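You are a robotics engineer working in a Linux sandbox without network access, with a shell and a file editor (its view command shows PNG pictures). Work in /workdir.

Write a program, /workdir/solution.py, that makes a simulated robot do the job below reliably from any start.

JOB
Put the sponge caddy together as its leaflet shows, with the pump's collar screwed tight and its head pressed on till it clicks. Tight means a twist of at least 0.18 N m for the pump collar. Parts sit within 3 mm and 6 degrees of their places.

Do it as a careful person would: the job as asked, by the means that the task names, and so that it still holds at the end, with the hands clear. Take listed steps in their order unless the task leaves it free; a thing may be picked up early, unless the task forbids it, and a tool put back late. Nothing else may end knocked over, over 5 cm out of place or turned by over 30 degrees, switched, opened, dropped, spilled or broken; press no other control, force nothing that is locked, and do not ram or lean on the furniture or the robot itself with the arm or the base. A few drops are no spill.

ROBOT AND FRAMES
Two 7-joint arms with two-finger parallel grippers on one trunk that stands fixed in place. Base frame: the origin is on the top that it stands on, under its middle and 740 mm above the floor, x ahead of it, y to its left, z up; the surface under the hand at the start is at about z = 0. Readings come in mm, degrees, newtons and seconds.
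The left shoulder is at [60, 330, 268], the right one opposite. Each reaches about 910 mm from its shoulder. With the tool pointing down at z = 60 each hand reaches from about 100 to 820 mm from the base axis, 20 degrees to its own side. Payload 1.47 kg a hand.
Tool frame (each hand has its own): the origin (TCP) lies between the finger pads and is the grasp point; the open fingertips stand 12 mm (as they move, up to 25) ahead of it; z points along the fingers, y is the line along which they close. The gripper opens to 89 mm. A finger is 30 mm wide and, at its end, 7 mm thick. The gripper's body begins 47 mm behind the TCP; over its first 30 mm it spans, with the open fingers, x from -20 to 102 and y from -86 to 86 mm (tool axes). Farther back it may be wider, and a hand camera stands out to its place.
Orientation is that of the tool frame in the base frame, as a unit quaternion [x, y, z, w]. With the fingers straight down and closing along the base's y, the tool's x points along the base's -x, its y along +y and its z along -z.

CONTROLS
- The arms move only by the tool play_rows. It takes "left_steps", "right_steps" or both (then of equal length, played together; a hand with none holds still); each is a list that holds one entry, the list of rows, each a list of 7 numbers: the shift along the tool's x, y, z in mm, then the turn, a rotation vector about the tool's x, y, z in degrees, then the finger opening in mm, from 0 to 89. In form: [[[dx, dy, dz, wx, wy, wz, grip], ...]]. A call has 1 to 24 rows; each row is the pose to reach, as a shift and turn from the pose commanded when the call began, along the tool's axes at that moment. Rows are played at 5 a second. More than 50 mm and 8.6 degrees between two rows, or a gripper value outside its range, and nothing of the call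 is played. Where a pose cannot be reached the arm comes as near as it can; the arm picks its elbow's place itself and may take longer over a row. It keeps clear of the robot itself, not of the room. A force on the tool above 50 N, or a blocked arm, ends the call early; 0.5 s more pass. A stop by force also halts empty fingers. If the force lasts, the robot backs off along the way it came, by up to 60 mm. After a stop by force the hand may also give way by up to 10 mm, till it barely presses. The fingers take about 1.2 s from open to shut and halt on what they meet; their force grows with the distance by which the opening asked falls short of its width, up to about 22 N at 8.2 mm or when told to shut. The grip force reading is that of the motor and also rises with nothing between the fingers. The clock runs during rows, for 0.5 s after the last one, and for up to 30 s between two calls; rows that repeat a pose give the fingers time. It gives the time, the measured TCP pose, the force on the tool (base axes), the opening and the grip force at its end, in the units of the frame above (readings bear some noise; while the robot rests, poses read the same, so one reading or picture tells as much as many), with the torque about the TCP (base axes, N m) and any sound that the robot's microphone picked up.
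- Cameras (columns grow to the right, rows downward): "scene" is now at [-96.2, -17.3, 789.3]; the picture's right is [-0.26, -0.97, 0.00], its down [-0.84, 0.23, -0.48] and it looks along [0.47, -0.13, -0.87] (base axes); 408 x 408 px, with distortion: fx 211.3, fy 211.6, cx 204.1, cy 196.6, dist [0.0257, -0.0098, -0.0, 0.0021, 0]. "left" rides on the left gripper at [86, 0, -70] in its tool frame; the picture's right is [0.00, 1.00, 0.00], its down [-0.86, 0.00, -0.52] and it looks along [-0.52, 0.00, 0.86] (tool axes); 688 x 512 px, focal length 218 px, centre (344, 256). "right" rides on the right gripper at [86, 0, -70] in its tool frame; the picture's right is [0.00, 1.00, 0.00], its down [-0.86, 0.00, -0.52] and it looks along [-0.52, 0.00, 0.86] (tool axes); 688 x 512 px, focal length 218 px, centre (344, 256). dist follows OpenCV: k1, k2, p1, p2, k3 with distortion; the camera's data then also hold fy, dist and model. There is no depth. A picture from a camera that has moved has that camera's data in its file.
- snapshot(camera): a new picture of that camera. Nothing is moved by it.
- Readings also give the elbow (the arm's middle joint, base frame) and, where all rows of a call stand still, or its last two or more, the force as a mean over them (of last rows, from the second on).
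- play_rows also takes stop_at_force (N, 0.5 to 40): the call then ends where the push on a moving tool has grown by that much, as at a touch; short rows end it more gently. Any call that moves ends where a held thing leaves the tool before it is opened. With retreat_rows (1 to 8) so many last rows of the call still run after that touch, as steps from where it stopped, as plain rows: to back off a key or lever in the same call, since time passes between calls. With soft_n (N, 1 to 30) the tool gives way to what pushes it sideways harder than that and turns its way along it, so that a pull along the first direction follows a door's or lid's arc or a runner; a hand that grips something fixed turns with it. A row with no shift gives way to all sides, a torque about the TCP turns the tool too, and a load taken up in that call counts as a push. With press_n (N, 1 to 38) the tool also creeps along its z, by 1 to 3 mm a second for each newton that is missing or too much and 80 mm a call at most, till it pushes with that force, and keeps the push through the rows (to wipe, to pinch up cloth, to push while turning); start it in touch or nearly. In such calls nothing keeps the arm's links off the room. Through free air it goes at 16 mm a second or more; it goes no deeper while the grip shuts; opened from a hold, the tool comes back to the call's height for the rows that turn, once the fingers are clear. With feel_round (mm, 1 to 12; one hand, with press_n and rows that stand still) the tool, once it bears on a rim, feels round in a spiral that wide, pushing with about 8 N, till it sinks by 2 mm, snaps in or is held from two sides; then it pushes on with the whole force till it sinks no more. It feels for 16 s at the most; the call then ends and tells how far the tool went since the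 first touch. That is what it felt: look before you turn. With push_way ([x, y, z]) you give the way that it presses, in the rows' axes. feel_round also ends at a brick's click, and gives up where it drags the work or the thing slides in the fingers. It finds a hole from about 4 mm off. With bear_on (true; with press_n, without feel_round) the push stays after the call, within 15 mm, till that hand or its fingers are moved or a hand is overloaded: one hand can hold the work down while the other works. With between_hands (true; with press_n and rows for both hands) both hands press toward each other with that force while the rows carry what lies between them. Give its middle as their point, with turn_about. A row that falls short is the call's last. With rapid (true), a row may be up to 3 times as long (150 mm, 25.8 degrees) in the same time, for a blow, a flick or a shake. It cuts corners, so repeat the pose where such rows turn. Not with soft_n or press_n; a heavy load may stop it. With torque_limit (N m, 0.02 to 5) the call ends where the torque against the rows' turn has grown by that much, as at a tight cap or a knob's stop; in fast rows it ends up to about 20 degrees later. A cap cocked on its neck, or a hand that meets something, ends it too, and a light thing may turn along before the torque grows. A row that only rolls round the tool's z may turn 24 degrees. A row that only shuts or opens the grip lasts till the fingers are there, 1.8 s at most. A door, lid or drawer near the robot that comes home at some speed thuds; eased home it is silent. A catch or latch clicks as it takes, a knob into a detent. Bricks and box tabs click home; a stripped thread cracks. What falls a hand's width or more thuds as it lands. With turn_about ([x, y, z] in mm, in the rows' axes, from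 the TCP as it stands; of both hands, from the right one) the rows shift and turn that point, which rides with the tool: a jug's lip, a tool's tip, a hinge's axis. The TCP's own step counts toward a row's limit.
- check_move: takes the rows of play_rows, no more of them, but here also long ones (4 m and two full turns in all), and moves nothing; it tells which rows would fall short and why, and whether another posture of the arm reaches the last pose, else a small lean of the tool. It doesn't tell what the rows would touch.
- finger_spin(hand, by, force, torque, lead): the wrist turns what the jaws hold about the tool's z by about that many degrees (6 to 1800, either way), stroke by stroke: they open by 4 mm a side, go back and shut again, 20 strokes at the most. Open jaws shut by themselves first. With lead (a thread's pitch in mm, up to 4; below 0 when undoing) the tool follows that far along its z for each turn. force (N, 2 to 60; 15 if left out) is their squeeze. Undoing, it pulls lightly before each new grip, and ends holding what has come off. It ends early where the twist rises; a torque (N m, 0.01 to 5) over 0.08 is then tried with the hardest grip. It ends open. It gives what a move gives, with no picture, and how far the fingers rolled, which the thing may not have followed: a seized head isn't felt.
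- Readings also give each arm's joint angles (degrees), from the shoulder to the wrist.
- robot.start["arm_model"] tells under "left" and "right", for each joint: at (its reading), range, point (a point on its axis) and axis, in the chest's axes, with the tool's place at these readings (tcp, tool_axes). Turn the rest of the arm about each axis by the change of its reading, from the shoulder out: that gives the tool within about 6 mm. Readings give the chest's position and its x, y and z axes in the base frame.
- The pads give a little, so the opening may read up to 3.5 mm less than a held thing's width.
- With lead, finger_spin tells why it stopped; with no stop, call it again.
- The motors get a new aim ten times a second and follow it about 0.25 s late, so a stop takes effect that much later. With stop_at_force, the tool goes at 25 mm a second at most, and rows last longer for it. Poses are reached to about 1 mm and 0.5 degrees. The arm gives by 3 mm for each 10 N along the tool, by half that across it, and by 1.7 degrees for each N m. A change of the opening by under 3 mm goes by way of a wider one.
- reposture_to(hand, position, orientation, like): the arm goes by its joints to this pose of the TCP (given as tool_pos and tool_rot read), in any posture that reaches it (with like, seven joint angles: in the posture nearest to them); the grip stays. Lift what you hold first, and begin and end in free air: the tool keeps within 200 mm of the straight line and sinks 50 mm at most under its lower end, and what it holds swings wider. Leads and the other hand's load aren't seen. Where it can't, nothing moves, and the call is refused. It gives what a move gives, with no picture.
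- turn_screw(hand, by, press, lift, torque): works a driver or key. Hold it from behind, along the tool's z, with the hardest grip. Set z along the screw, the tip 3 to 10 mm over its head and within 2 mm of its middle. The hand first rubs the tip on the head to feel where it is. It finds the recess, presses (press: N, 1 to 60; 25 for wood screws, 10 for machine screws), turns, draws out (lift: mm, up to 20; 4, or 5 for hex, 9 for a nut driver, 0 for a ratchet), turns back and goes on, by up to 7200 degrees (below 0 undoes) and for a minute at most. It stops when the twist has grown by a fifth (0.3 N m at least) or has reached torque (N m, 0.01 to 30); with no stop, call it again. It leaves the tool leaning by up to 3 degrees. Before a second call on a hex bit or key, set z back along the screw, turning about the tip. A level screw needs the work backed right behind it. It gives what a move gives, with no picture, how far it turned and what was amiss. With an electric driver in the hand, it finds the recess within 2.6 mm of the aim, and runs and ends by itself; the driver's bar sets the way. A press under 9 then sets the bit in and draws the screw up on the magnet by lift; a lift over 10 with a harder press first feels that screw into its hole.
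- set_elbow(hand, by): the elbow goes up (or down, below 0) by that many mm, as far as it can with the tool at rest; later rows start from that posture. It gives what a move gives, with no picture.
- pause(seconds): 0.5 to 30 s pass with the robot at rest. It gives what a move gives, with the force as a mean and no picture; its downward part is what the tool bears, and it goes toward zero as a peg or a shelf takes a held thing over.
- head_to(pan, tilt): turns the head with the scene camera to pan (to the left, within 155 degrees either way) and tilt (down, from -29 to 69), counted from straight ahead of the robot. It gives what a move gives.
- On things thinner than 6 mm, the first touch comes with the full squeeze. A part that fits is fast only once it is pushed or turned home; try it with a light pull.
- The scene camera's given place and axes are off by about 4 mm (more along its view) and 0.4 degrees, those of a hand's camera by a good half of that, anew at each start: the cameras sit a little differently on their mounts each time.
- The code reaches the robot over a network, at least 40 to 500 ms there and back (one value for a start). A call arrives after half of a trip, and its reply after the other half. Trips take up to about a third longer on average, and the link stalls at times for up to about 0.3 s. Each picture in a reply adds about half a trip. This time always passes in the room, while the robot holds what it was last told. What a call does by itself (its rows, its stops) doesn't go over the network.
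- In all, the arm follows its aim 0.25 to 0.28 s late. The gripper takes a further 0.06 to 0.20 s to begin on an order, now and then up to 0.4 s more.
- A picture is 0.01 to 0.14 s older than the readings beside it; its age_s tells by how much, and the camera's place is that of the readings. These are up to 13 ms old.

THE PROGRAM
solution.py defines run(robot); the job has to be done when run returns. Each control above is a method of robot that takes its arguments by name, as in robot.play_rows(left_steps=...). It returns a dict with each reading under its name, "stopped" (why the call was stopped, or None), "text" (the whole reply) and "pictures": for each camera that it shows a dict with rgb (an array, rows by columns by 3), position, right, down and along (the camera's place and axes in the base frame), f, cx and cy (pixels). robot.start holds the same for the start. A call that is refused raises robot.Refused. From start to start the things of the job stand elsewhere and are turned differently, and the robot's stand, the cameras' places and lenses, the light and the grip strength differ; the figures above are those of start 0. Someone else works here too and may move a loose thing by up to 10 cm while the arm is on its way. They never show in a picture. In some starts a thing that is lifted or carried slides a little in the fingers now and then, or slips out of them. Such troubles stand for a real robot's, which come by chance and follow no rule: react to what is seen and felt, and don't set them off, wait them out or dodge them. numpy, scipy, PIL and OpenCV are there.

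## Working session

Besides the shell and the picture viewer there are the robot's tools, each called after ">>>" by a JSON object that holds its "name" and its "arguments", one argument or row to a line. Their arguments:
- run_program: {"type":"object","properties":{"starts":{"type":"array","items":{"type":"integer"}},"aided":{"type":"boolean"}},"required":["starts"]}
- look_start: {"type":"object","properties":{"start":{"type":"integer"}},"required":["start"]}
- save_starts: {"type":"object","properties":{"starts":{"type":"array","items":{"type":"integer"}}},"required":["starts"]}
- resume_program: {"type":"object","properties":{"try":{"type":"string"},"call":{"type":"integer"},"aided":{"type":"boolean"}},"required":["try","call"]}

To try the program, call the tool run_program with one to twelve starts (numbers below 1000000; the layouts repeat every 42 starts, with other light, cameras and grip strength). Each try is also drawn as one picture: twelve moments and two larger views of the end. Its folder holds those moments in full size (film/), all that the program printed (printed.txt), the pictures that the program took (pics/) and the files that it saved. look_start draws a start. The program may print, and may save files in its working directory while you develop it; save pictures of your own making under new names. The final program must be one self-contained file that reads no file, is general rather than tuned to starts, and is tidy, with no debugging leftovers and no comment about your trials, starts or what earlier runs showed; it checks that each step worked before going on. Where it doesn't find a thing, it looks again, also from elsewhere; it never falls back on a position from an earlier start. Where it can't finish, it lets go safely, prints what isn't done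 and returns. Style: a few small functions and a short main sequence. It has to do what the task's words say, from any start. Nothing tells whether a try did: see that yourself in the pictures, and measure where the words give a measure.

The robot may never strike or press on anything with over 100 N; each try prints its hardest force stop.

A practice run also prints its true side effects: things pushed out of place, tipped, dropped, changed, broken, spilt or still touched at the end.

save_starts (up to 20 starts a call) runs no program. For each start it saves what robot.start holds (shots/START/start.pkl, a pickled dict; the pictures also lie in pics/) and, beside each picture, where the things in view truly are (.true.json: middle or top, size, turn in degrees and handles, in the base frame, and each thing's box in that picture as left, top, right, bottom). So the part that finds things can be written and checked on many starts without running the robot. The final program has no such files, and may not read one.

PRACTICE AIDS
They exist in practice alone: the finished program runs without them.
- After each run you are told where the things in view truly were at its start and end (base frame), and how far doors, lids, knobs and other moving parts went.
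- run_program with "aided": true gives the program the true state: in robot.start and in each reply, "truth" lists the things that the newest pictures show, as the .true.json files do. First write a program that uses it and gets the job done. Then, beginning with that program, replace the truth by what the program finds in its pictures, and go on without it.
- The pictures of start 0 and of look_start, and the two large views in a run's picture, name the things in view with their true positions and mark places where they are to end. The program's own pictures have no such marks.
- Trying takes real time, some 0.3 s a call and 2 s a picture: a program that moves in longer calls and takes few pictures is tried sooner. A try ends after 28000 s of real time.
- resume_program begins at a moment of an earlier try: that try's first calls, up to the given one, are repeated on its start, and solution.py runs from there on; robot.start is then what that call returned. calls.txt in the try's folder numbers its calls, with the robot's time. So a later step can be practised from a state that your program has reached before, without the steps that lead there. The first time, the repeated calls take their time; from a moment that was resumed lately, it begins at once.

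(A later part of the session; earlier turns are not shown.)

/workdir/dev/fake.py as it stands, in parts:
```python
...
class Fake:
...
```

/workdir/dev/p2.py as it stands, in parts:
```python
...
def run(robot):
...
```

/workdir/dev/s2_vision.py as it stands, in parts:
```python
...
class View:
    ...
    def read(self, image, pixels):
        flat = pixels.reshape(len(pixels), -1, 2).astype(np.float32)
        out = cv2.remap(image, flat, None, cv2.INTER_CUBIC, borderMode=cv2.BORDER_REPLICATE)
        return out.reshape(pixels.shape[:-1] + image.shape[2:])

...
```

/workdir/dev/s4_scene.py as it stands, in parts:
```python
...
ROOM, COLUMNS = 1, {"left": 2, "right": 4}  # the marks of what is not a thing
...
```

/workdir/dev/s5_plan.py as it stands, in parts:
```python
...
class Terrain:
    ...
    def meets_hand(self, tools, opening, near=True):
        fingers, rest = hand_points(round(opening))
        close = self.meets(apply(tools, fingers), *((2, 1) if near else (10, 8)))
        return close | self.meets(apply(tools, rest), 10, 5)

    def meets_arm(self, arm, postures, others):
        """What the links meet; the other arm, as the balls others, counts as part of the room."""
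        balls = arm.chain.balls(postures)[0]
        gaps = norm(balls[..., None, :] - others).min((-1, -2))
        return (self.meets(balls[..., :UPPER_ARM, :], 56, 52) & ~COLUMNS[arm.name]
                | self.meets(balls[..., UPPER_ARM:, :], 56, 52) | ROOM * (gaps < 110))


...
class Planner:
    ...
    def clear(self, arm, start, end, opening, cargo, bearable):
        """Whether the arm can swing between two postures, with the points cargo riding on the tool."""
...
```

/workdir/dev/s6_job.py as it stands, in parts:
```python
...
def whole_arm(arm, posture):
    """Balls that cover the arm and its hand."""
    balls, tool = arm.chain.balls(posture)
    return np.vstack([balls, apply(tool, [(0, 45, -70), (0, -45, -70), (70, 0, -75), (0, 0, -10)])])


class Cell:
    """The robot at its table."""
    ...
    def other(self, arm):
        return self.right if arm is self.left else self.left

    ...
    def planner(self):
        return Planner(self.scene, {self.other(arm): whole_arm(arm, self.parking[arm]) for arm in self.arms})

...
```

```bash
cd /workdir/dev; cat s4_scene.py s5_plan.py s6_job.py
```

```text
# ---------------------------------------------------------------- what is where

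FLAT = np.array([1, 1, 0.01, 0.01, 0.01, 1])  # how a thing that stands upright can move
SEEN = 0.3  # the rating from which a thing counts as seen
CELL, CORNER, CELLS = 2.0, np.array([-450.0, -1000.0]), (700, 900)
UNKNOWN_HEIGHT, WALL_GAPS = 280, (225, 45)  # the walls stand this far behind the mat and to its right
ROOM, COLUMNS = 1, {"left": 2, "right": 4}  # the marks of what is not a thing


@dataclass(eq=False)
class Thing:
    name: str
    shape: Shape
    grips: list = ()
    pose: np.ndarray = None
    fitted: bool = False
    number: int = 0
    contents: tuple = ()

    @property
    def bit(self):
        return 1 << self.number

    @property
    def middle(self):
        return apply(self.pose, self.shape.middle)[0]

    @property
    def upright(self):
        return self.pose[2, 2] > 0.995

    def family(self):
        """The thing and all that stands in it."""
        return [self] + [member for thing in self.contents for member in thing.family()]

    def carry(self, move):
        for member in self.family():
            member.pose = move @ member.pose


def bits(things):
    return sum({thing.bit for thing in things})


def cells_of(points):
    index = ((points[..., :2] - CORNER) / CELL).astype(np.int32)
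    return index[..., 0].clip(0, CELLS[0] - 1) * CELLS[1] + index[..., 1].clip(0, CELLS[1] - 1)


def widened(image, reach):
    """Each cell takes the highest value within about reach mm."""
    steps = round(reach / CELL)
    square = cv2.dilate(image, np.ones((3, 3)), iterations=(steps + 1) // 2)
    return cv2.dilate(square, cv2.getStructuringElement(cv2.MORPH_CROSS, (3, 3)), iterations=steps // 2)


def coded(heights, number):
    """Heights with the number of what they belong to in their last five bits."""
    return (32 * np.ceil(np.maximum(heights, 0) * 2) + number).astype(np.float32)


FLOOR = lattice(*[low + CELL * (np.arange(count) + 0.5) for low, count in zip(CORNER, CELLS)], [0])


class Scene:
    """The places of the things and the errors of the cameras, with one joint measure of doubt."""

    def __init__(self, arms, things, mat):
        self.arms, self.things, self.mat = arms, things, mat
        for number, thing in enumerate(things, 3):
            thing.number = number
        self.members = [arm.camera for arm in arms] + things
        self.doubt = np.diag(np.square([2.5, 2.5, 2.5, 0.3, 0.3, 0.3] * len(self.members)))
        self.clutter = np.full(len(FLOOR), UNKNOWN_HEIGHT)

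    def known(self, but=()):
        return [thing for thing in self.things if thing.pose is not None and thing not in but]

    def slots(self, member):
        return 6 * self.members.index(member) + np.arange(6)

    def loosen(self, thing, spread, axes=np.eye(3), keep=False):
        """Takes the thing's place as uncertain by spread, along and about the axes; with keep, by that much more."""
        slots, turn = self.slots(thing), np.kron(np.eye(2), axes)
        if not keep:
            self.doubt[slots], self.doubt[:, slots] = 0, 0
        self.doubt[np.ix_(slots, slots)] += turn @ np.diag(np.square(spread)) @ turn.T

    def looks(self, thing, views):
        return [(view, view.cover(self.known([thing]))) for view in views]

    def search(self, thing, views, rests):
        """The best pose of the thing anywhere on the table, and its rating."""
        looks, area = self.looks(thing, views), (np.arange(-80, 780, 5), self.mat[1, 3] + np.arange(-450, 560, 5))
        found = [improve(thing.shape, guesses(thing.shape, rest, looks, area), looks, 3 * FLAT) for rest in rests]
        return max(found, key=lambda entry: entry[1])

    def measure(self, views, things):
        """Fits the things' edges to the views, and the cameras' errors with them."""
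        edges = []
        for thing in things:
            for view, cover in self.looks(thing, views):
                points, ways = thing.shape.edges(apply(inv(thing.pose), view.eye)[0])
                seen = view.shows(apply(thing.pose, points), cover)
                if seen.sum() > 10:
                    edges.append((thing, view, points[seen], ways[seen]))
        before, moved = inv(self.doubt), np.zeros(len(self.doubt))
        for reach in (2.5, 2, 1.5, 1.5):
            certainty, pull = before.copy(), -before @ moved
            for thing, view, points, ways in edges:
                slopes, offsets, weights = edge_misfit(thing, view, points, ways, reach)
                slots = np.append(self.slots(thing), self.slots(view.camera))
                certainty[np.ix_(slots, slots)] += slopes.T @ (slopes * weights[:, None])
                pull[slots] += slopes.T @ (weights * offsets)
            steps = np.linalg.solve(certainty, pull)
            moved += steps
            for arm in self.arms:
                arm.camera.error += steps[self.slots(arm.camera)]
            for thing in self.known():
                thing.pose = nudged(thing.pose, steps[self.slots(thing)], pose(thing.middle))
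        self.doubt = inv(certainty)

    def map_clutter(self, pairs):
        """Notes the height of all else on the table; where the views show neither it nor the table, it stays unknown."""
        explained = widened(self.tops(self.known(), np.zeros(CELLS, np.float32)), 14).ravel() // 64
        found, bare = [], np.zeros(len(FLOOR), bool)
        for view, partner in pairs:
            points = stereo_points(view, partner)
            above = explained[cells_of(points)]
            points = points[(points[:, 2] > np.where(above > 0, above + 30, 15)) & ~self.of_robot(points)]
            cubes, counts = np.unique(np.floor(points / 14) @ (1e8, 1e4, 1), return_inverse=True, return_counts=True)[1:]
            found.append(points[counts[cubes] >= 6])
            cover, local = view.own_cover.copy(), apply(inv(view.frame), found[-1])
            cover.flat[view.spots(local)] = local[:, 2] + 50
            bare |= view.shows(FLOOR, cv2.erode(cover, np.ones((15, 15))))
        heights, points = np.zeros(CELLS, np.float32), np.vstack(found)
        np.maximum.at(heights.reshape(-1), cells_of(points), points[:, 2].astype(np.float32) + 4)
        unseen = np.where(widened(heights, 20) > 0, widened(heights, 20), UNKNOWN_HEIGHT).ravel()
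        self.clutter = np.maximum(widened(heights, 4).ravel(), np.where(bare, 0, unseen))

    def of_robot(self, points):
        """Whether points may lie on the robot's own mast or arms."""
        posts = [(0, 0)] + [arm.chain.shoulder[:2] for arm in self.arms]
        return np.any([norm(points[:, :2] - post) < 80 for post in posts], 0) | (points[:, 2] > UNKNOWN_HEIGHT)

    def room(self):
        """The coded heights of the walls, the clutter and the robot's posts."""
        back, left = apply(inv(self.mat), FLOOR)[:, :2].T
        walls = (back > MAT[0] / 2 + WALL_GAPS[0]) | (left < -MAT[1] / 2 - WALL_GAPS[1])
        tops = coded(np.where(walls | (norm(FLOOR) < 48), 2000, self.clutter), 0)
        for number, arm in enumerate(self.arms, 1):
            tops[norm((FLOOR - arm.chain.shoulder)[:, :2]) < 62] = coded(320, number)
        return tops.reshape(CELLS)

    @staticmethod
    def tops(things, ground):
        for thing in things:
            points = apply(thing.pose, thing.shape.skin)
            np.maximum.at(ground.reshape(-1), cells_of(points), coded(points[:, 2] + 0.5, thing.number))
        return ground


def edge_misfit(thing, view, points, ways, reach):
    """How the edge points move with the thing and with the camera, how far off they are, and their weights."""
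    points, ahead = apply(thing.pose, points), apply(thing.pose, points + ways)
    normals = unit((view.project(ahead) - view.project(points))[:, ::-1] * (1, -1))
    offsets, clearness = edge_offsets(view, points, normals, reach)
    weights = np.square(clearness / (1 + np.square(offsets / (0.3 * reach))))
    slopes = np.hstack([pixel_slopes(view, points, normals, pose(thing.middle)),
                        -pixel_slopes(view, points, normals, view.frame)])
    return slopes, offsets, 8 * weights / np.sqrt(1 + weights.sum() / 10)


# ---------------------------------------------------------------- planning

BACK_OFF = 70  # how far the open hand stands back from a grip to look at it


@cache
def hand_points(opening):
    """Points on the fingers and points on the rest of the hand."""
    fingers, rest = hand_boxes(opening)
    return np.vstack([box.skin(5) for box in fingers]), np.vstack([box.skin(18) for box in rest + [CAMERA_BOX]])


class Terrain:
    """A height map of all that a move can meet. Its checks give the marks of what is in the way, as bits."""

    def __init__(self, scene):
        self.scene = scene
        held = [member for arm in scene.arms if arm.load for member in arm.load.family()]
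        tops = scene.tops(scene.known(held), scene.room())
        self.maps = {margin: widened(tops, margin).astype(np.int32) for margin in (2, 10, 56)}

    def meets(self, points, margin, below):
        tops = self.maps[margin].take(cells_of(points))
        return np.bitwise_or.reduce((points[..., 2] - below < tops // 32 / 2) << tops % 32, -1)

    def meets_hand(self, tools, opening, near=True):
        fingers, rest = hand_points(round(opening))
        close = self.meets(apply(tools, fingers), *((2, 1) if near else (10, 8)))
        return close | self.meets(apply(tools, rest), 10, 5)

    def meets_arm(self, arm, postures, others):
        """What the links meet; the other arm, as the balls others, counts as part of the room."""
        balls = arm.chain.balls(postures)[0]
        gaps = norm(balls[..., None, :] - others).min((-1, -2))
        return (self.meets(balls[..., :UPPER_ARM, :], 56, 52) & ~COLUMNS[arm.name]
                | self.meets(balls[..., UPPER_ARM:, :], 56, 52) | ROOM * (gaps < 110))


@dataclass
class Way:
    """How one arm gets to a row of tool poses, the first of which is where it does its work."""
    arm: Arm
    tools: np.ndarray
    postures: np.ndarray
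    cost: float
    blockers: int
    choice: int


class Planner:
    """Finds postures and routes, for the table as it is now and the other arm in its parking place."""

    def __init__(self, scene, idle):
        self.scene, self.terrain, self.idle = scene, Terrain(scene), idle

    def ways(self, arm, lines, blockers, bearable=0, others=None):
        """The best way along each of the lines of tool poses that has one, best first."""
        wrists = norm(lines[:, 0, :3, 3] - 250 * lines[:, 0, :3, 2] - arm.chain.shoulder)
        choices = np.flatnonzero((blockers & ~bearable == 0) & (wrists < 730))
        found = []
        for stances in (STANCES[:1], STANCES[1:]):
            if len(choices) and min([way.cost for way in found], default=9) > 1:
                found += self.solved(arm, lines, np.repeat(choices, len(stances)), np.tile(stances, (len(choices), 1)),
                                     blockers, self.idle[arm] if others is None else others)
                found = [way for way in found if not way.blockers & ~bearable]
        return sorted(found, key=lambda way: way.cost)

    def solved(self, arm, lines, choices, stances, blockers, others):
        first, there = arm.chain.solve(lines[choices, 0], stances)
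        sound = there & np.isfinite(arm.chain.strain(first))
        choices, count = choices[sound], lines.shape[1]
        if not sound.any():
            return []
        postures, there = arm.chain.approach(np.repeat(first[sound], count, 0), lines[choices].reshape(-1, 4, 4))
        postures = postures.reshape(-1, count, 7)
        costs = np.where(there.reshape(-1, count), arm.chain.strain(postures), np.inf).max(1)
        met = np.bitwise_or.reduce(self.terrain.meets_arm(arm, postures, others), 1) | blockers[choices]
        return [Way(arm, lines[choice], row, cost + 5 * int(marks).bit_count(), int(marks), choice)
                for choice, row, cost, marks in zip(choices, postures, costs, met) if cost < np.inf]

    def free_ways(self, arm, lines, opening):
        """Ways for an empty hand that keeps well clear of everything."""
        return self.ways(arm, lines, np.bitwise_or.reduce(self.terrain.meets_hand(lines, opening, near=False), 1))

    def clear(self, arm, start, end, opening, cargo, bearable):
        """Whether the arm can swing between two postures, with the points cargo riding on the tool."""
        postures = np.linspace(start, end, int(np.abs(end - start).max() / 1.2) + 2)
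        tools = arm.chain.forward(postures)[2]
        met = self.terrain.meets_arm(arm, postures, self.idle[arm]) | self.terrain.meets_hand(tools, opening, near=False)
        if len(cargo):
            met |= self.terrain.meets(apply(tools, cargo), 10, 10)
        return not np.any(met & ~bearable)

    def raised(self, arm, posture):
        """The posture, then those that it becomes as the tool rises, with the tool's height in each."""
        found, tool = [], arm.chain.forward(posture)[2]
        for rise in np.arange(0, max(460 - tool[2, 3], 1), 15):
            (posture,), (there,) = arm.chain.approach(posture[None], shifted(tool, rise * UP)[None], 3)
            if rise and (not there or np.isinf(arm.chain.strain(posture))
                         or self.terrain.meets_arm(arm, posture, self.idle[arm]) & ROOM):
                break
            found.append((tool[2, 3] + rise, posture))
        return found

    def route(self, arm, start, goal, opening, cargo=(), bearable=0):
        """The postures to swing through, from straight above the start to straight above the goal, kept low."""
        ups, downs = self.raised(arm, start), self.raised(arm, goal)
        for height in np.arange(min(ups[0][0], downs[0][0]), 480, 15):
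            ends = [next((posture for z, posture in side if z >= height - 7), side[-1][1]) for side in (ups, downs)]
            if self.clear(arm, *ends, opening, cargo, bearable):
                return ends
        for first, last in ((ups[-1][1], downs[-1][1]), (ups[len(ups) // 2][1], downs[len(downs) // 2][1])):
            for swing, lean, bend in lattice((0, -40, 40), (0, -25), (60, 100)):
                via = (first + last) / 2
                via[:6] = via[0] + via[2] - swing, lean, swing, bend, 0, 180 - bend - lean
                if all(self.clear(arm, end, via, opening, cargo, bearable) for end in (first, last)):
                    return [first, via, last]
        return None


# ---------------------------------------------------------------- moving and looking

def make_things():
    return {thing.name: thing for thing in [
        Thing("base", BASE), Thing("rail block", RAIL_BLOCK), Thing("pump stand", PUMP_STAND), Thing("flask", FLASK),
        Thing("divider block", DIVIDER_BLOCK), Thing("divider", DIVIDER), Thing("rail", RAIL), Thing("pump", PUMP),
        Thing("pot", POT), Thing("pan", PAN), Thing("grid", GRID), Thing("brush", BRUSH), Thing("head", HEAD),
        Thing("collar", COLLAR)]}


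def whole_arm(arm, posture):
    """Balls that cover the arm and its hand."""
    balls, tool = arm.chain.balls(posture)
    return np.vstack([balls, apply(tool, [(0, 45, -70), (0, -45, -70), (70, 0, -75), (0, 0, -10)])])


class Cell:
    """The robot at its table."""

    def __init__(self, robot):
        self.arms = self.left, self.right = [Arm(robot, name) for name in ("left", "right")]
        self.first_views = [View(robot.start["pictures"][arm.name], arm.camera, arm.width) for arm in self.arms]
        self.things = make_things()
        self.scene = Scene(self.arms, list(self.things.values()), find_mat(self.first_views))
        self.parking = {arm: self.parking_posture(arm) for arm in self.arms}

    def other(self, arm):
        return self.right if arm is self.left else self.left

    def parking_posture(self, arm):
        """A posture high up and as far to the arm's own side as the walls allow."""
        yaws = -arm.chain.sense * np.arange(50, -31, -10)
        tools = pose(arm.chain.shoulder + spin(UP, yaws) @ (290, 0, 270), rot=downward(yaws))
        ways = Planner(self.scene, {arm: np.full((1, 3), 9e3)}).free_ways(arm, tools[:, None], 89)
        if not ways:
            raise Failed(f"there is no room to park the {arm.name} arm")
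        return min(ways, key=lambda way: way.choice + 5 * way.cost).postures[0]

    def planner(self):
        return Planner(self.scene, {self.other(arm): whole_arm(arm, self.parking[arm]) for arm in self.arms})

    def park(self, arm):
        if not arm.parked:
            self.travel(arm, self.parking[arm], alone=False)
            arm.parked = True

    def travel(self, arm, goal, alone=True):
        """Takes the arm up, across and down to a posture, after parking the other one."""
        other = self.other(arm)
        if alone:
            self.park(other)
        planner = Planner(self.scene, {arm: whole_arm(other, other.posture)})
        cargo = [apply(inv(arm.tool) @ thing.pose, thing.shape.hull) for thing in arm.load.family()] if arm.load else []
        route = planner.route(arm, arm.posture, goal, arm.width, np.vstack(cargo) if cargo else ())
        if route is None:
            raise Failed(f"there is no free route for the {arm.name} arm")
        rise = (arm.chain.forward(route[0])[2] - arm.chain.forward(arm.posture)[2])[2, 3]
        if rise > 1:
            arm.move(shifted(arm.tool, rise * UP), hold=0)
        for posture in route[1:]:
            arm.swing(posture)
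        arm.move(arm.chain.forward(goal)[2])

    def visit(self, lines):
        """Takes an empty hand to the start of one of the lines of tool poses, the earlier the better."""
        planner = self.planner()
        ways = [way for arm in self.arms for way in planner.free_ways(arm, lines, arm.width)]
        for way in sorted(ways, key=lambda way: way.cost + 0.1 * way.choice + 0.7 * way.arm.parked)[:4]:
            try:
                self.travel(way.arm, way.postures[0])
                return way
            except Failed as trouble:
                print(trouble)
        raise Failed("no hand gets to where it should look")

    def stereo_pair(self, x, y, yaw):
        """Two views side by side from above a place on the mat."""
        shifts = sorted(lattice(span(60, 30), span(60, 30), [0]), key=norm)
        tools = self.scene.mat @ pose(np.add(shifts, (x, y, 305)), rot=downward(yaw))
        way = self.visit(tools[:, None] @ pose([(0, -40, 0), (0, 40, 0)]))
        first = way.arm.picture()
        way.arm.move(way.tools[1])
        return first, way.arm.picture()


STATIONS = [(-20, 250, 90), (-20, 130, -90), (-20, -60, 90), (-20, -170, -90)]
```

```bash
cd /workdir/dev; cat dv.py fake.py t7.py p2.py tr.py cam.py mk.sh; ls ../runs; ls ../shots/0 ../shots/0/pics; cat ../shots/0/pics/000_scene.true.json | head -80
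```

```text
"""dev: load modules into one namespace + helpers"""
import json,glob,pickle,sys,time,os
for f in sorted(glob.glob('/workdir/dev/s[0-9]_*.py')): exec(compile(open(f).read(),f,'exec'))
np.set_printoptions(precision=2,suppress=True,linewidth=170)
from cam import load,save,grid as mosaic
import tr
_c={}
def cams(s):
    st=tr.start(s)
    return {h:Camera(st['pictures'][h],pose(st[h+'_tool_pos'],rot=Rotation.from_quat(st[h+'_tool_rot']).as_matrix())) for h in('left','right')}
def getview(run,name,cm,opening=89):
    v=View(load(glob.glob(f'/workdir/runs/{run:03d}_*')[0]+'/pics/'+name),cm[name.split('_')[1]],opening);v.name=name;return v
NAMES={'base':'caddy base','pan':'drip pan','grid':'drain grid','divider':'sponge divider','flask':'soap flask','pump':'pump unit','collar':'pump collar','head':'pump head','pot':'brush pot','brush':'knob brush','rail':'rail bow','rail block':'long drilled block','divider block':'slotted block','pump stand':'turned pump stand'}
def shape_of(n): return globals()[n.upper().replace(' ','_')]
def true_poses(s):
    t=tr.truth(s%42);out={}
    for n,m in NAMES.items():
        if m in t:
            x=t[m];f=pose(x['centre'],x['yaw'])@pose(-shape_of(n).middle);f[2,3]=x['foot_top_z'][0];out[n]=f
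    return out
class T_:
    def __init__(s,shape,pose): s.shape,s.pose=shape,pose
def edges_of(sh,f,v,others=()):
    P,W=sh.edges(apply(inv(f),v.eye)[0]);P,W=apply(f,P),W@f[:3,:3].T;ok=v.shows(P,v.cover([T_(*o) for o in others]));return P[ok],W[ok]
def overlay(v,items,centre,half,n=480,others=(),gain=1.2):
    c=v.project(np.array(centre,float))[0];r=half*v.focal/((np.array(centre)-v.eye)@v.frame[:3,2]);k=n/(2*r)
    M=np.array([[k,0,n/2-k*c[0]],[0,k,n/2-k*c[1]]])
    im=cv2.warpAffine(v.rgb,M,(n,n),flags=cv2.INTER_CUBIC);im=(255*np.clip(im/255*gain,0,1)**0.7).astype(np.uint8)
    for sh,f in items:
        P,N=edges_of(sh,f,v,others)
        for p in (v.project(P)-c)*k+n/2: cv2.circle(im,(int(p[0]*8),int(p[1]*8)),8,(255,0,255),-1,cv2.LINE_AA,3)
    return im[::-1,::-1].copy()
def room(s):
    t=tr.truth(s%42);s%=42
    if s==37: return pose((262,-5,0),45)
    tray={0:(205,250),3:(205,250),5:(205,100),27:(305,250),35:(255,250)}.get(s) or t['scrap tray']['centre'][:2]
    return pose((tray[0]+85,tray[1]-395,0))
"""kinematic stand-in for the robot, for planner tests"""
from dv import *
class Fake:
    class Refused(Exception): pass
    def __init__(s,n,verbose=False):
        s.start=tr.start(n);s.ch={h:Chain(s.start,h) for h in('left','right')};s.q={h:np.array(s.start[h+'_joint angles']) for h in s.ch};s.w={h:89. for h in s.ch};s.n=0;s.v=verbose
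    def reply(s):
        r={'stopped':None};s.n+=1
        for h in s.ch:
            T=s.ch[h].forward(s.q[h])[2]
            r.update({h+'_tool_pos':T[:3,3],h+'_tool_rot':Rotation.from_matrix(T[:3,:3]).as_quat(),h+'_joint angles':s.q[h],h+'_gripper_width':s.w[h],h+'_contact_force':np.zeros(3),h+'_wrist_torque':np.zeros(3)})
        return r
    def reposture_to(s,hand,position,orientation,like):
        if s.v: print('  swing',hand,np.round(position),np.round(like))
        s.q[hand]=np.array(like);return s.reply()
    def play_rows(s,**kw):
        h='left' if 'left_steps' in kw else 'right';c=s.ch[h];T=c.forward(s.q[h])[2]
        for r in kw[h+'_steps'][0]:
            s.q[h]=c.approach(s.q[h][None],(T@pose(r[:3],rot=rotation(r[3:6])))[None],4)[0][0];s.w[h]=r[6]
            if (s.q[h]<c.limits[0]).any() or (s.q[h]>c.limits[1]).any(): print('  !!LIMIT',h,s.q[h].round())
        return s.reply()
    def snapshot(s,camera): 
        p=dict(s.start['pictures'][camera]);F=s.ch[camera].forward(s.q[camera])[2]@cams(0)[camera].mount
        p.update(position=F[:3,3],right=F[:3,0],down=F[:3,1],along=F[:3,2]);return {'pictures':{camera:p}}
from fake import *
exec(open('p2.py').read())
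for s in (0,29,37,27):
    t=time.time();f=Fake(s,s==0);run(f);print(s,f.n,time.time()-t)


import pickle
def run(robot):
    cell = Cell(robot)
    print("mat", cell.scene.mat[:2, 3].round(), {a.name: cell.parking[a].round().tolist() for a in cell.arms})
    pairs = []
    for station in STATIONS:
        try:
            pairs.append(cell.stereo_pair(*station))
            print(station, [a.name for a in cell.arms if not a.parked], pairs[-1][0].eye.round())
        except Failed as e:
            print(station, "FAILED", e)
import json,glob,pickle
def truth(s):
    d={}
    for c in ['scene','left','right']:
        for t in json.load(open(f'/workdir/shots/{s}/pics/000_{c}.true.json'))['things']:
            d[t['name']]=t
    return d
def start(s): return pickle.load(open(f'/workdir/shots/{s}/start.pkl','rb'))
import json,cv2,numpy as np
def load(path):
    d=json.load(open(path+'.json'));d={k:(np.array(v) if isinstance(v,list) else v) for k,v in d.items()}
    d['rgb']=cv2.imread(path+'.png')[...,::-1].copy();return d
def proj(c,P):
    Q=np.asarray(P,float)-c['position'];z=Q@c['along']
    return np.stack([c['cx']+c['f']*(Q@c['right'])/z,c['cy']+c['f']*(Q@c['down'])/z],-1)
def warp(c,o,u,v,w,h):
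    X,Y=np.meshgrid(np.arange(w),np.arange(h))
    p=proj(c,o+X[...,None]*u+Y[...,None]*v).astype(np.float32)
    return cv2.remap(c['rgb'],p[...,0],p[...,1],cv2.INTER_CUBIC)
def save(n,im): cv2.imwrite(n,im[...,::-1])
def look(c,P,half,n=400,gain=1.3):
    """virtual upright view of world point P from this camera, +-half mm"""
    P=np.array(P,float);d=P-c['position'];d/=np.linalg.norm(d)
    r=np.cross(d,[0,0,1.]);r/=np.linalg.norm(r);dn=np.cross(d,r);k=2*half/n
    im=warp(c,P-half*r-half*dn,r*k,dn*k,n,n)
    return (255*np.clip(im/255*gain,0,1)**0.75).astype(np.uint8)
def grid(l,w):
    l=list(l)
    while len(l)%w: l.append(np.zeros_like(l[0]))
    return np.vstack([np.hstack(l[i:i+w]) for i in range(0,len(l),w)])
cd /workdir/dev; cat s[0-9]_*.py $@ > ../solution.py
004_start0
005_start0
006_start27
007_start27
008_start27
009_start27
010_start27
011_start27
012_start27
013_start27
014_start27
015_start27
016_start27
017_start27
../shots/0:
pics
start.pkl

../shots/0/pics:
000_left.json
000_left.png
000_left.true.json
000_right.json
000_right.png
000_right.true.json
000_scene.json
000_scene.png
000_scene.true.json
{"time_s": 0.0, "things": [{"name": "caddy base", "centre": [260.0, -127.0, 27.0], "size": [228.0, 102.0, 54.0], "yaw": 177.0, "tilt": 0, "foot_top_z": [0.0, 54.0], "box": [189, 182, 226, 238]}, {"name": "drip pan", "centre": [181.0, -336.0, 11.0], "size": [88.0, 113.0, 21.0], "yaw": -89.0, "tilt": 0, "foot_top_z": [0.0, 21.0]}, {"name": "drain grid", "centre": [330.0, -340.0, 16.0], "size": [84.0, 70.0, 32.0], "yaw": -88.0, "tilt": 0, "foot_top_z": [0.0, 32.0], "box": [238, 177, 259, 192]}, {"name": "sponge divider", "centre": [434.0, -392.0, 30.0], "size": [4.0, 80.0, 50.0], "yaw": -78.0, "tilt": 0, "foot_top_z": [5.0, 55.0]}, {"name": "soap flask", "centre":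 [325.0, -230.0, 56.0], "size": [52.0, 52.0, 112.0], "yaw": -167.0, "tilt": 0, "foot_top_z": [0.0, 112.0], "box": [220, 173, 234, 196]}, {"name": "pump unit", "centre": [404.0, 27.0, 76.0], "size": [26.0, 26.0, 132.0], "yaw": -92.0, "tilt": 0, "foot_top_z": [10.0, 142.0], "box": [156, 169, 163, 178]}, {"name": "brush pot", "centre": [178.0, -18.0, 24.0], "size": [52.0, 52.0, 48.0], "yaw": -110.0, "tilt": 0, "foot_top_z": [0.0, 48.0], "box": [177, 224, 192, 241]}, {"name": "knob brush", "centre": [307.0, 54.0, 40.0], "size": [41.0, 41.0, 80.0], "yaw": 92.0, "tilt": 0, "foot_top_z": [0.0, 80.0], "box": [154, 198, 166, 215]}, {"name": "rail bow", "centre": [424.0, -152.0, 75.0], "size": [207.0, 14.0, 142.0], "yaw": -91.0, "tilt": 1, "foot_top_z": [4.0, 146.0], "box": [177, 151, 226, 177]}, {"name": "pump collar", "centre": [334.0, 179.0, 10.0], "size": [34.0, 34.0, 19.0], "yaw": -82.0, "tilt": 0, "foot_top_z": [0.0, 19.0], "box": [124, 206, 134, 216]}, {"name": "pump head", "centre": [235.0, 75.0, 11.0], "size": [54.0, 27.0, 21.0], "yaw": 117.0, "tilt": 0, "foot_top_z": [0.0, 21.0], "box": [152, 220, 165, 230]}, {"name": "slotted block", "centre": [434.0, -392.0, 11.0], "size": [48.0, 60.0, 22.0], "yaw": -78.0, "tilt": 0, "foot_top_z": [0.0, 22.0]}, {"name": "turned pump stand", "centre": [404.0, 27.0, 50.0], "size": [60.0, 60.0, 100.0], "yaw": -92.0, "tilt": 0, "foot_top_z": [0.0, 100.0], "box": [154, 172, 170, 195]}, {"name": "leaflet", "centre": [577.0, -133.0, 133.0], "size": [420.0, 193.0, 265.0], "yaw": -91.0, "tilt": 0, "foot_top_z": [0.0, 265.0], "box": [129, 85, 238, 176]}, {"name": "long drilled block", "centre": [425.0, -152.0, 17.0], "size": [240.0, 60.0, 34.0], "yaw": -91.0, "tilt": 0, "foot_top_z": [0.0, 34.0], "box": [174, 161, 230, 187]}]}
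```

View /workdir/start0/pics/000_scene.png

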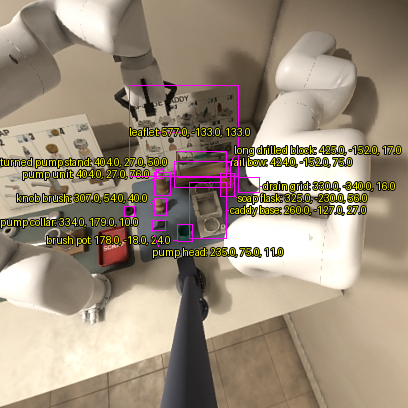

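View /workdir/start0/pics/000_right.png

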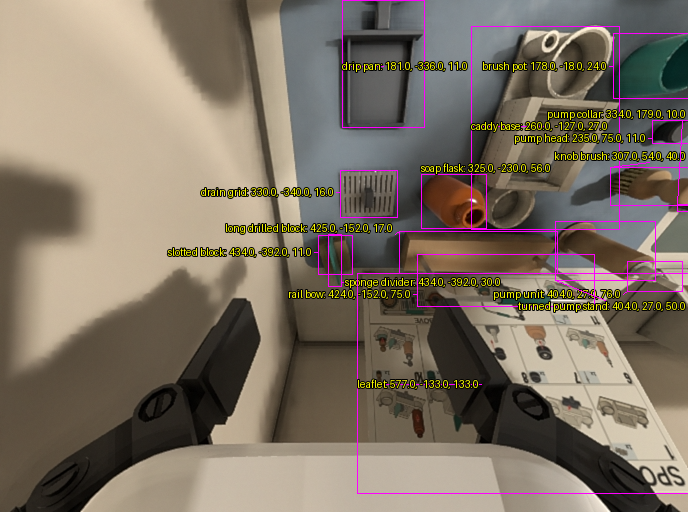

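```bash
cd /workdir/dev; cat > t8.py <<'E'
from fake import *
for s in range(42):
    f=Fake(s);c=Cell(f);p=c.planner()
    out=[]
    for a in c.arms:
        o=c.other(a)
        m=p.terrain.meets_arm(a,a.posture,whole_arm(o,o.posture));h=p.terrain.meets_hand(a.tool,89,near=False)
        out.append((a.tool[:3,3].round().tolist(),int(m),int(h),c.parking[a].round().astype(int).tolist()[:4]))
    print(s,c.scene.mat[:2,3].round(),out)
E
time python3 t8.py
```

```text
0 [ 290. -144.] [([463.0, -6.0, 345.0], 0, 0, [-50, -21, 0, 84]), ([320.0, -378.0, 278.0], 0, 1, [-10, -21, 0, 84])]
1 [ 392. -192.] [([319.0, 25.0, 379.0], 0, 0, [-50, -21, 0, 84]), ([371.0, -277.0, 370.0], 0, 0, [-20, -21, 0, 84])]
2 [ 392. -394.] [([386.0, -67.0, 360.0], 0, 0, [-50, -21, 0, 84]), ([153.0, -609.0, 298.0], 0, 1, [-50, -21, 0, 84])]
3 [ 294. -146.] [([319.0, -32.0, 381.0], 0, 0, [-50, -21, 0, 84]), ([550.0, -330.0, 357.0], 0, 0, [-10, -21, 0, 84])]
4 [ 394. -195.] [([389.0, -48.0, 335.0], 0, 0, [-50, -21, 0, 84]), ([393.0, -441.0, 381.0], 0, 0, [-20, -21, 0, 84])]
5 [ 288. -294.] [([463.0, -7.0, 285.0], 0, 1, [-50, -21, 0, 84]), ([364.0, -465.0, 361.0], 0, 0, [-40, -21, 0, 84])]
6 [ 392. -242.] [([463.0, 9.0, 358.0], 0, 0, [-50, -21, 0, 84]), ([366.0, -435.0, 336.0], 0, 0, [-30, -21, 0, 84])]
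7 [ 392. -194.] [([319.0, -31.0, 367.0], 0, 0, [-50, -21, 0, 84]), ([279.0, -369.0, 347.0], 0, 0, [-20, -21, 0, 84])]
8 [ 341. -146.] [([380.0, 93.0, 380.0], 0, 0, [-50, -21, 0, 84]), ([387.0, -254.0, 334.0], 0, 0, [-10, -21, 0, 84])]
9 [ 392. -246.] [([463.0, 15.0, 332.0], 0, 0, [-50, -21, 0, 84]), ([423.0, -496.0, 379.0], 0, 0, [-30, -21, 0, 84])]
10 [ 390. -395.] [([388.0, -58.0, 282.0], 0, 1, [-50, -21, 0, 84]), ([152.0, -609.0, 313.0], 0, 0, [-50, -21, 0, 84])]
11 [ 290. -294.] [([463.0, -16.0, 279.0], 0, 1, [-50, -21, 0, 84]), ([458.0, -476.0, 362.0], 0, 0, [-40, -21, 0, 84])]
12 [ 389. -194.] [([390.0, 31.0, 293.0], 0, 1, [-50, -21, 0, 84]), ([318.0, -336.0, 367.0], 0, 0, [-20, -21, 0, 84])]
13 [ 392. -195.] [([462.0, -33.0, 251.0], 0, 1, [-50, -21, 0, 84]), ([272.0, -375.0, 283.0], 0, 1, [-20, -21, 0, 84])]
14 [ 389. -195.] [([462.0, -32.0, 284.0], 0, 1, [-50, -21, 0, 84]), ([427.0, -386.0, 272.0], 0, 1, [-20, -21, 0, 84])]
15 [ 390. -197.] [([390.0, -32.0, 296.0], 0, 1, [-50, -21, 0, 84]), ([296.0, -457.0, 361.0], 0, 1, [-20, -21, 0, 84])]
16 [ 392. -194.] [([319.0, 30.0, 381.0], 0, 0, [-50, -21, 0, 84]), ([379.0, -265.0, 293.0], 0, 1, [-20, -21, 0, 84])]
17 [ 390. -198.] [([463.0, -0.0, 342.0], 0, 0, [-50, -21, 0, 84]), ([276.0, -372.0, 322.0], 0, 0, [-20, -21, 0, 84])]
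18 [ 336. -141.] [([462.0, 34.0, 251.0], 0, 1, [-50, -21, 0, 84]), ([374.0, -381.0, 302.0], 0, 0, [-10, -21, 0, 84])]
19 [ 338. -194.] [([385.0, -72.0, 332.0], 0, 0, [-50, -21, 0, 84]), ([285.0, -365.0, 330.0], 0, 0, [-20, -21, 0, 84])]
20 [ 395. -195.] [([462.0, -13.0, 294.0], 0, 1, [-50, -21, 0, 84]), ([266.0, -378.0, 353.0], 1, 0, [-20, -21, 0, 84])]
21 [ 389. -194.] [([384.0, 76.0, 375.0], 0, 0, [-50, -21, 0, 84]), ([390.0, -324.0, 379.0], 0, 0, [-20, -21, 0, 84])]
22 [ 389. -194.] [([462.0, -20.0, 284.0], 0, 1, [-50, -21, 0, 84]), ([390.0, -397.0, 305.0], 0, 0, [-20, -21, 0, 84])]
23 [ 392. -198.] [([463.0, -4.0, 332.0], 0, 0, [-50, -21, 0, 84]), ([339.0, -410.0, 315.0], 0, 0, [-20, -21, 0, 84])]
24 [ 392. -398.] [([387.0, -57.0, 306.0], 0, 0, [-50, -21, 0, 84]), ([66.0, -624.0, 337.0], 0, 0, [-50, -21, 0, 84])]
25 [ 344. -200.] [([318.0, -41.0, 368.0], 0, 0, [-50, -21, 0, 84]), ([258.0, -384.0, 351.0], 1, 0, [-20, -21, 0, 84])]
26 [ 394. -146.] [([387.0, 61.0, 335.0], 0, 0, [-50, -21, 0, 84]), ([413.0, -209.0, 311.0], 0, 0, [-10, -21, 0, 84])]
27 [ 390. -144.] [([463.0, -6.0, 356.0], 0, 0, [-50, -21, 0, 84]), ([344.0, -408.0, 360.0], 0, 1, [-10, -21, 0, 84])]
28 [ 392. -394.] [([385.0, -73.0, 310.0], 0, 0, [-50, -21, 0, 84]), ([66.0, -624.0, 287.0], 0, 1, [-50, -21, 0, 84])]
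29 [ 398. -496.] [([317.0, -46.0, 381.0], 0, 0, [-50, -21, 0, 84]), ([68.0, -730.0, 313.0], 0, 0, [-50, -21, 0, 84])]
30 [ 389. -198.] [([390.0, 33.0, 294.0], 0, 1, [-50, -21, 0, 84]), ([448.0, -367.0, 329.0], 0, 0, [-20, -21, 0, 84])]
31 [ 338. -245.] [([462.0, -16.0, 282.0], 0, 1, [-50, -21, 0, 84]), ([460.0, -478.0, 350.0], 0, 0, [-30, -21, 0, 84])]
32 [ 390. -197.] [([463.0, -12.0, 282.0], 0, 1, [-50, -21, 0, 84]), ([385.0, -395.0, 308.0], 0, 0, [-20, -21, 0, 84])]
33 [ 339. -198.] [([317.0, 44.0, 381.0], 0, 0, [-50, -21, 0, 84]), ([478.0, -449.0, 329.0], 0, 0, [-20, -21, 0, 84])]
34 [ 392. -194.] [([462.0, -19.0, 326.0], 0, 0, [-50, -21, 0, 84]), ([365.0, -422.0, 362.0], 0, 0, [-20, -21, 0, 84])]
35 [ 342. -144.] [([526.0, 88.0, 361.0], 0, 0, [-50, -21, 0, 84]), ([378.0, -383.0, 381.0], 0, 0, [-10, -21, 0, 84])]
36 [ 392. -194.] [([389.0, 46.0, 312.0], 0, 0, [-50, -21, 0, 84]), ([401.0, -457.0, 364.0], 0, 1, [-20, -21, 0, 84])]
37 [268.   2.] [([425.0, 183.0, 297.0], 0, 1, [0, -21, 0, 84]), ([344.0, -187.0, 355.0], 0, 0, [20, -21, 0, 84])]
38 [ 392. -194.] [([387.0, -60.0, 282.0], 0, 1, [-50, -21, 0, 84]), ([371.0, -455.0, 321.0], 0, 1, [-20, -21, 0, 84])]
39 [ 390. -192.] [([463.0, 10.0, 371.0], 0, 0, [-50, -21, 0, 84]), ([353.0, -366.0, 284.0], 1, 1, [-20, -21, 0, 84])]
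40 [ 293. -245.] [([384.0, -74.0, 350.0], 0, 0, [-50, -21, 0, 84]), ([550.0, -330.0, 350.0], 0, 0, [-30, -21, 0, 84])]
41 [ 386. -192.] [([462.0, 19.0, 356.0], 0, 0, [-50, -21, 0, 84]), ([417.0, -424.0, 334.0], 0, 0, [-20, -21, 0, 84])]
real	0m54.570s
user	1m24.835s
sys	0m1.920s
```

```bash
cd /workdir/dev; python3 - <<'E'
import re
s=open('s5_plan.py').read()
s=s.replace('''    def clear(self, arm, start, end, opening, cargo, bearable):
        """Whether the arm can swing between two postures, with the points cargo riding on the tool."""''','''    def clear(self, arm, start, end, opening, cargo, bearable, grace=0):
        """Whether the arm can swing between two postures, with the points cargo riding on the tool.

        An arm that starts closer to the room than it should has grace steps to get away from it."""''')
s=s.replace('''        return not np.any(met & ~bearable)
''','''        met[:grace] &= ~(met[0] & ROOM)
        return not np.any(met & ~bearable)
''')
s=s.replace('''        for first, last in ((ups[-1][1], downs[-1][1]), (ups[len(ups) // 2][1], downs[len(downs) // 2][1])):
''','''        for first, last in ((ups[-1][1], downs[-1][1]), (ups[len(ups) // 2][1], downs[len(downs) // 2][1])):
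            if self.clear(arm, first, last, opening, cargo, bearable, 10):
                return [first, last]
''')
s=s.replace("if all(self.clear(arm, end, via, opening, cargo, bearable) for end in (first, last)):","if all(self.clear(arm, end, via, opening, cargo, bearable, 10) for end in (first, last)):")
open('s5_plan.py','w').write(s)
E
cat > t7.py <<'E'
from fake import *
exec(open('p2.py').read())
for s in map(int,sys.argv[1:]):
    t=time.time();f=Fake(s);run(f);print(s,f.n,time.time()-t)
E
python3 t7.py 27 20 25 39 15 36 38 2 28 2>&1 | grep -v '^(' 
```

```text
mat [ 390. -144.] {'left': [-50.0, -21.0, -0.0, 84.0, 0.0, 117.0, 0.0], 'right': [-10.0, -21.0, 0.0, 84.0, 0.0, 117.0, -0.0]}
27 15 2.7891533374786377
mat [ 395. -195.] {'left': [-50.0, -21.0, -0.0, 84.0, 0.0, 117.0, -0.0], 'right': [-20.0, -21.0, -0.0, 84.0, 0.0, 117.0, -0.0]}
20 16 2.575366973876953
mat [ 344. -200.] {'left': [-50.0, -21.0, 0.0, 84.0, -0.0, 117.0, 0.0], 'right': [-20.0, -21.0, 0.0, 84.0, -0.0, 117.0, -0.0]}
25 14 2.2950146198272705
mat [ 390. -192.] {'left': [-50.0, -21.0, -0.0, 84.0, 0.0, 117.0, 0.0], 'right': [-20.0, -21.0, -0.0, 84.0, -0.0, 117.0, 0.0]}
39 14 2.3299779891967773
mat [ 390. -197.] {'left': [-50.0, -21.0, 0.0, 84.0, -0.0, 117.0, -0.0], 'right': [-20.0, -21.0, -0.0, 84.0, -0.0, 117.0, 0.0]}
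15 16 2.4117705821990967
mat [ 392. -194.] {'left': [-50.0, -21.0, 0.0, 84.0, 0.0, 117.0, 0.0], 'right': [-20.0, -21.0, -0.0, 84.0, -0.0, 117.0, -0.0]}
36 15 2.4687459468841553
mat [ 392. -194.] {'left': [-50.0, -21.0, -0.0, 84.0, -0.0, 117.0, -0.0], 'right': [-20.0, -21.0, 0.0, 84.0, 0.0, 117.0, 0.0]}
38 16 2.572714328765869
mat [ 392. -394.] {'left': [-50.0, -21.0, -0.0, 84.0, 0.0, 117.0, 0.0], 'right': [-50.0, -21.0, 0.0, 84.0, -0.0, 117.0, -0.0]}
2 15 2.3778722286224365
mat [ 392. -394.] {'left': [-50.0, -21.0, -0.0, 84.0, -0.0, 117.0, 0.0], 'right': [-50.0, -21.0, -0.0, 84.0, -0.0, 117.0, -0.0]}
28 15 2.6610381603240967
```

```bash
cd /workdir/dev; bash mk.sh p2.py
```

```text
(no output)
```

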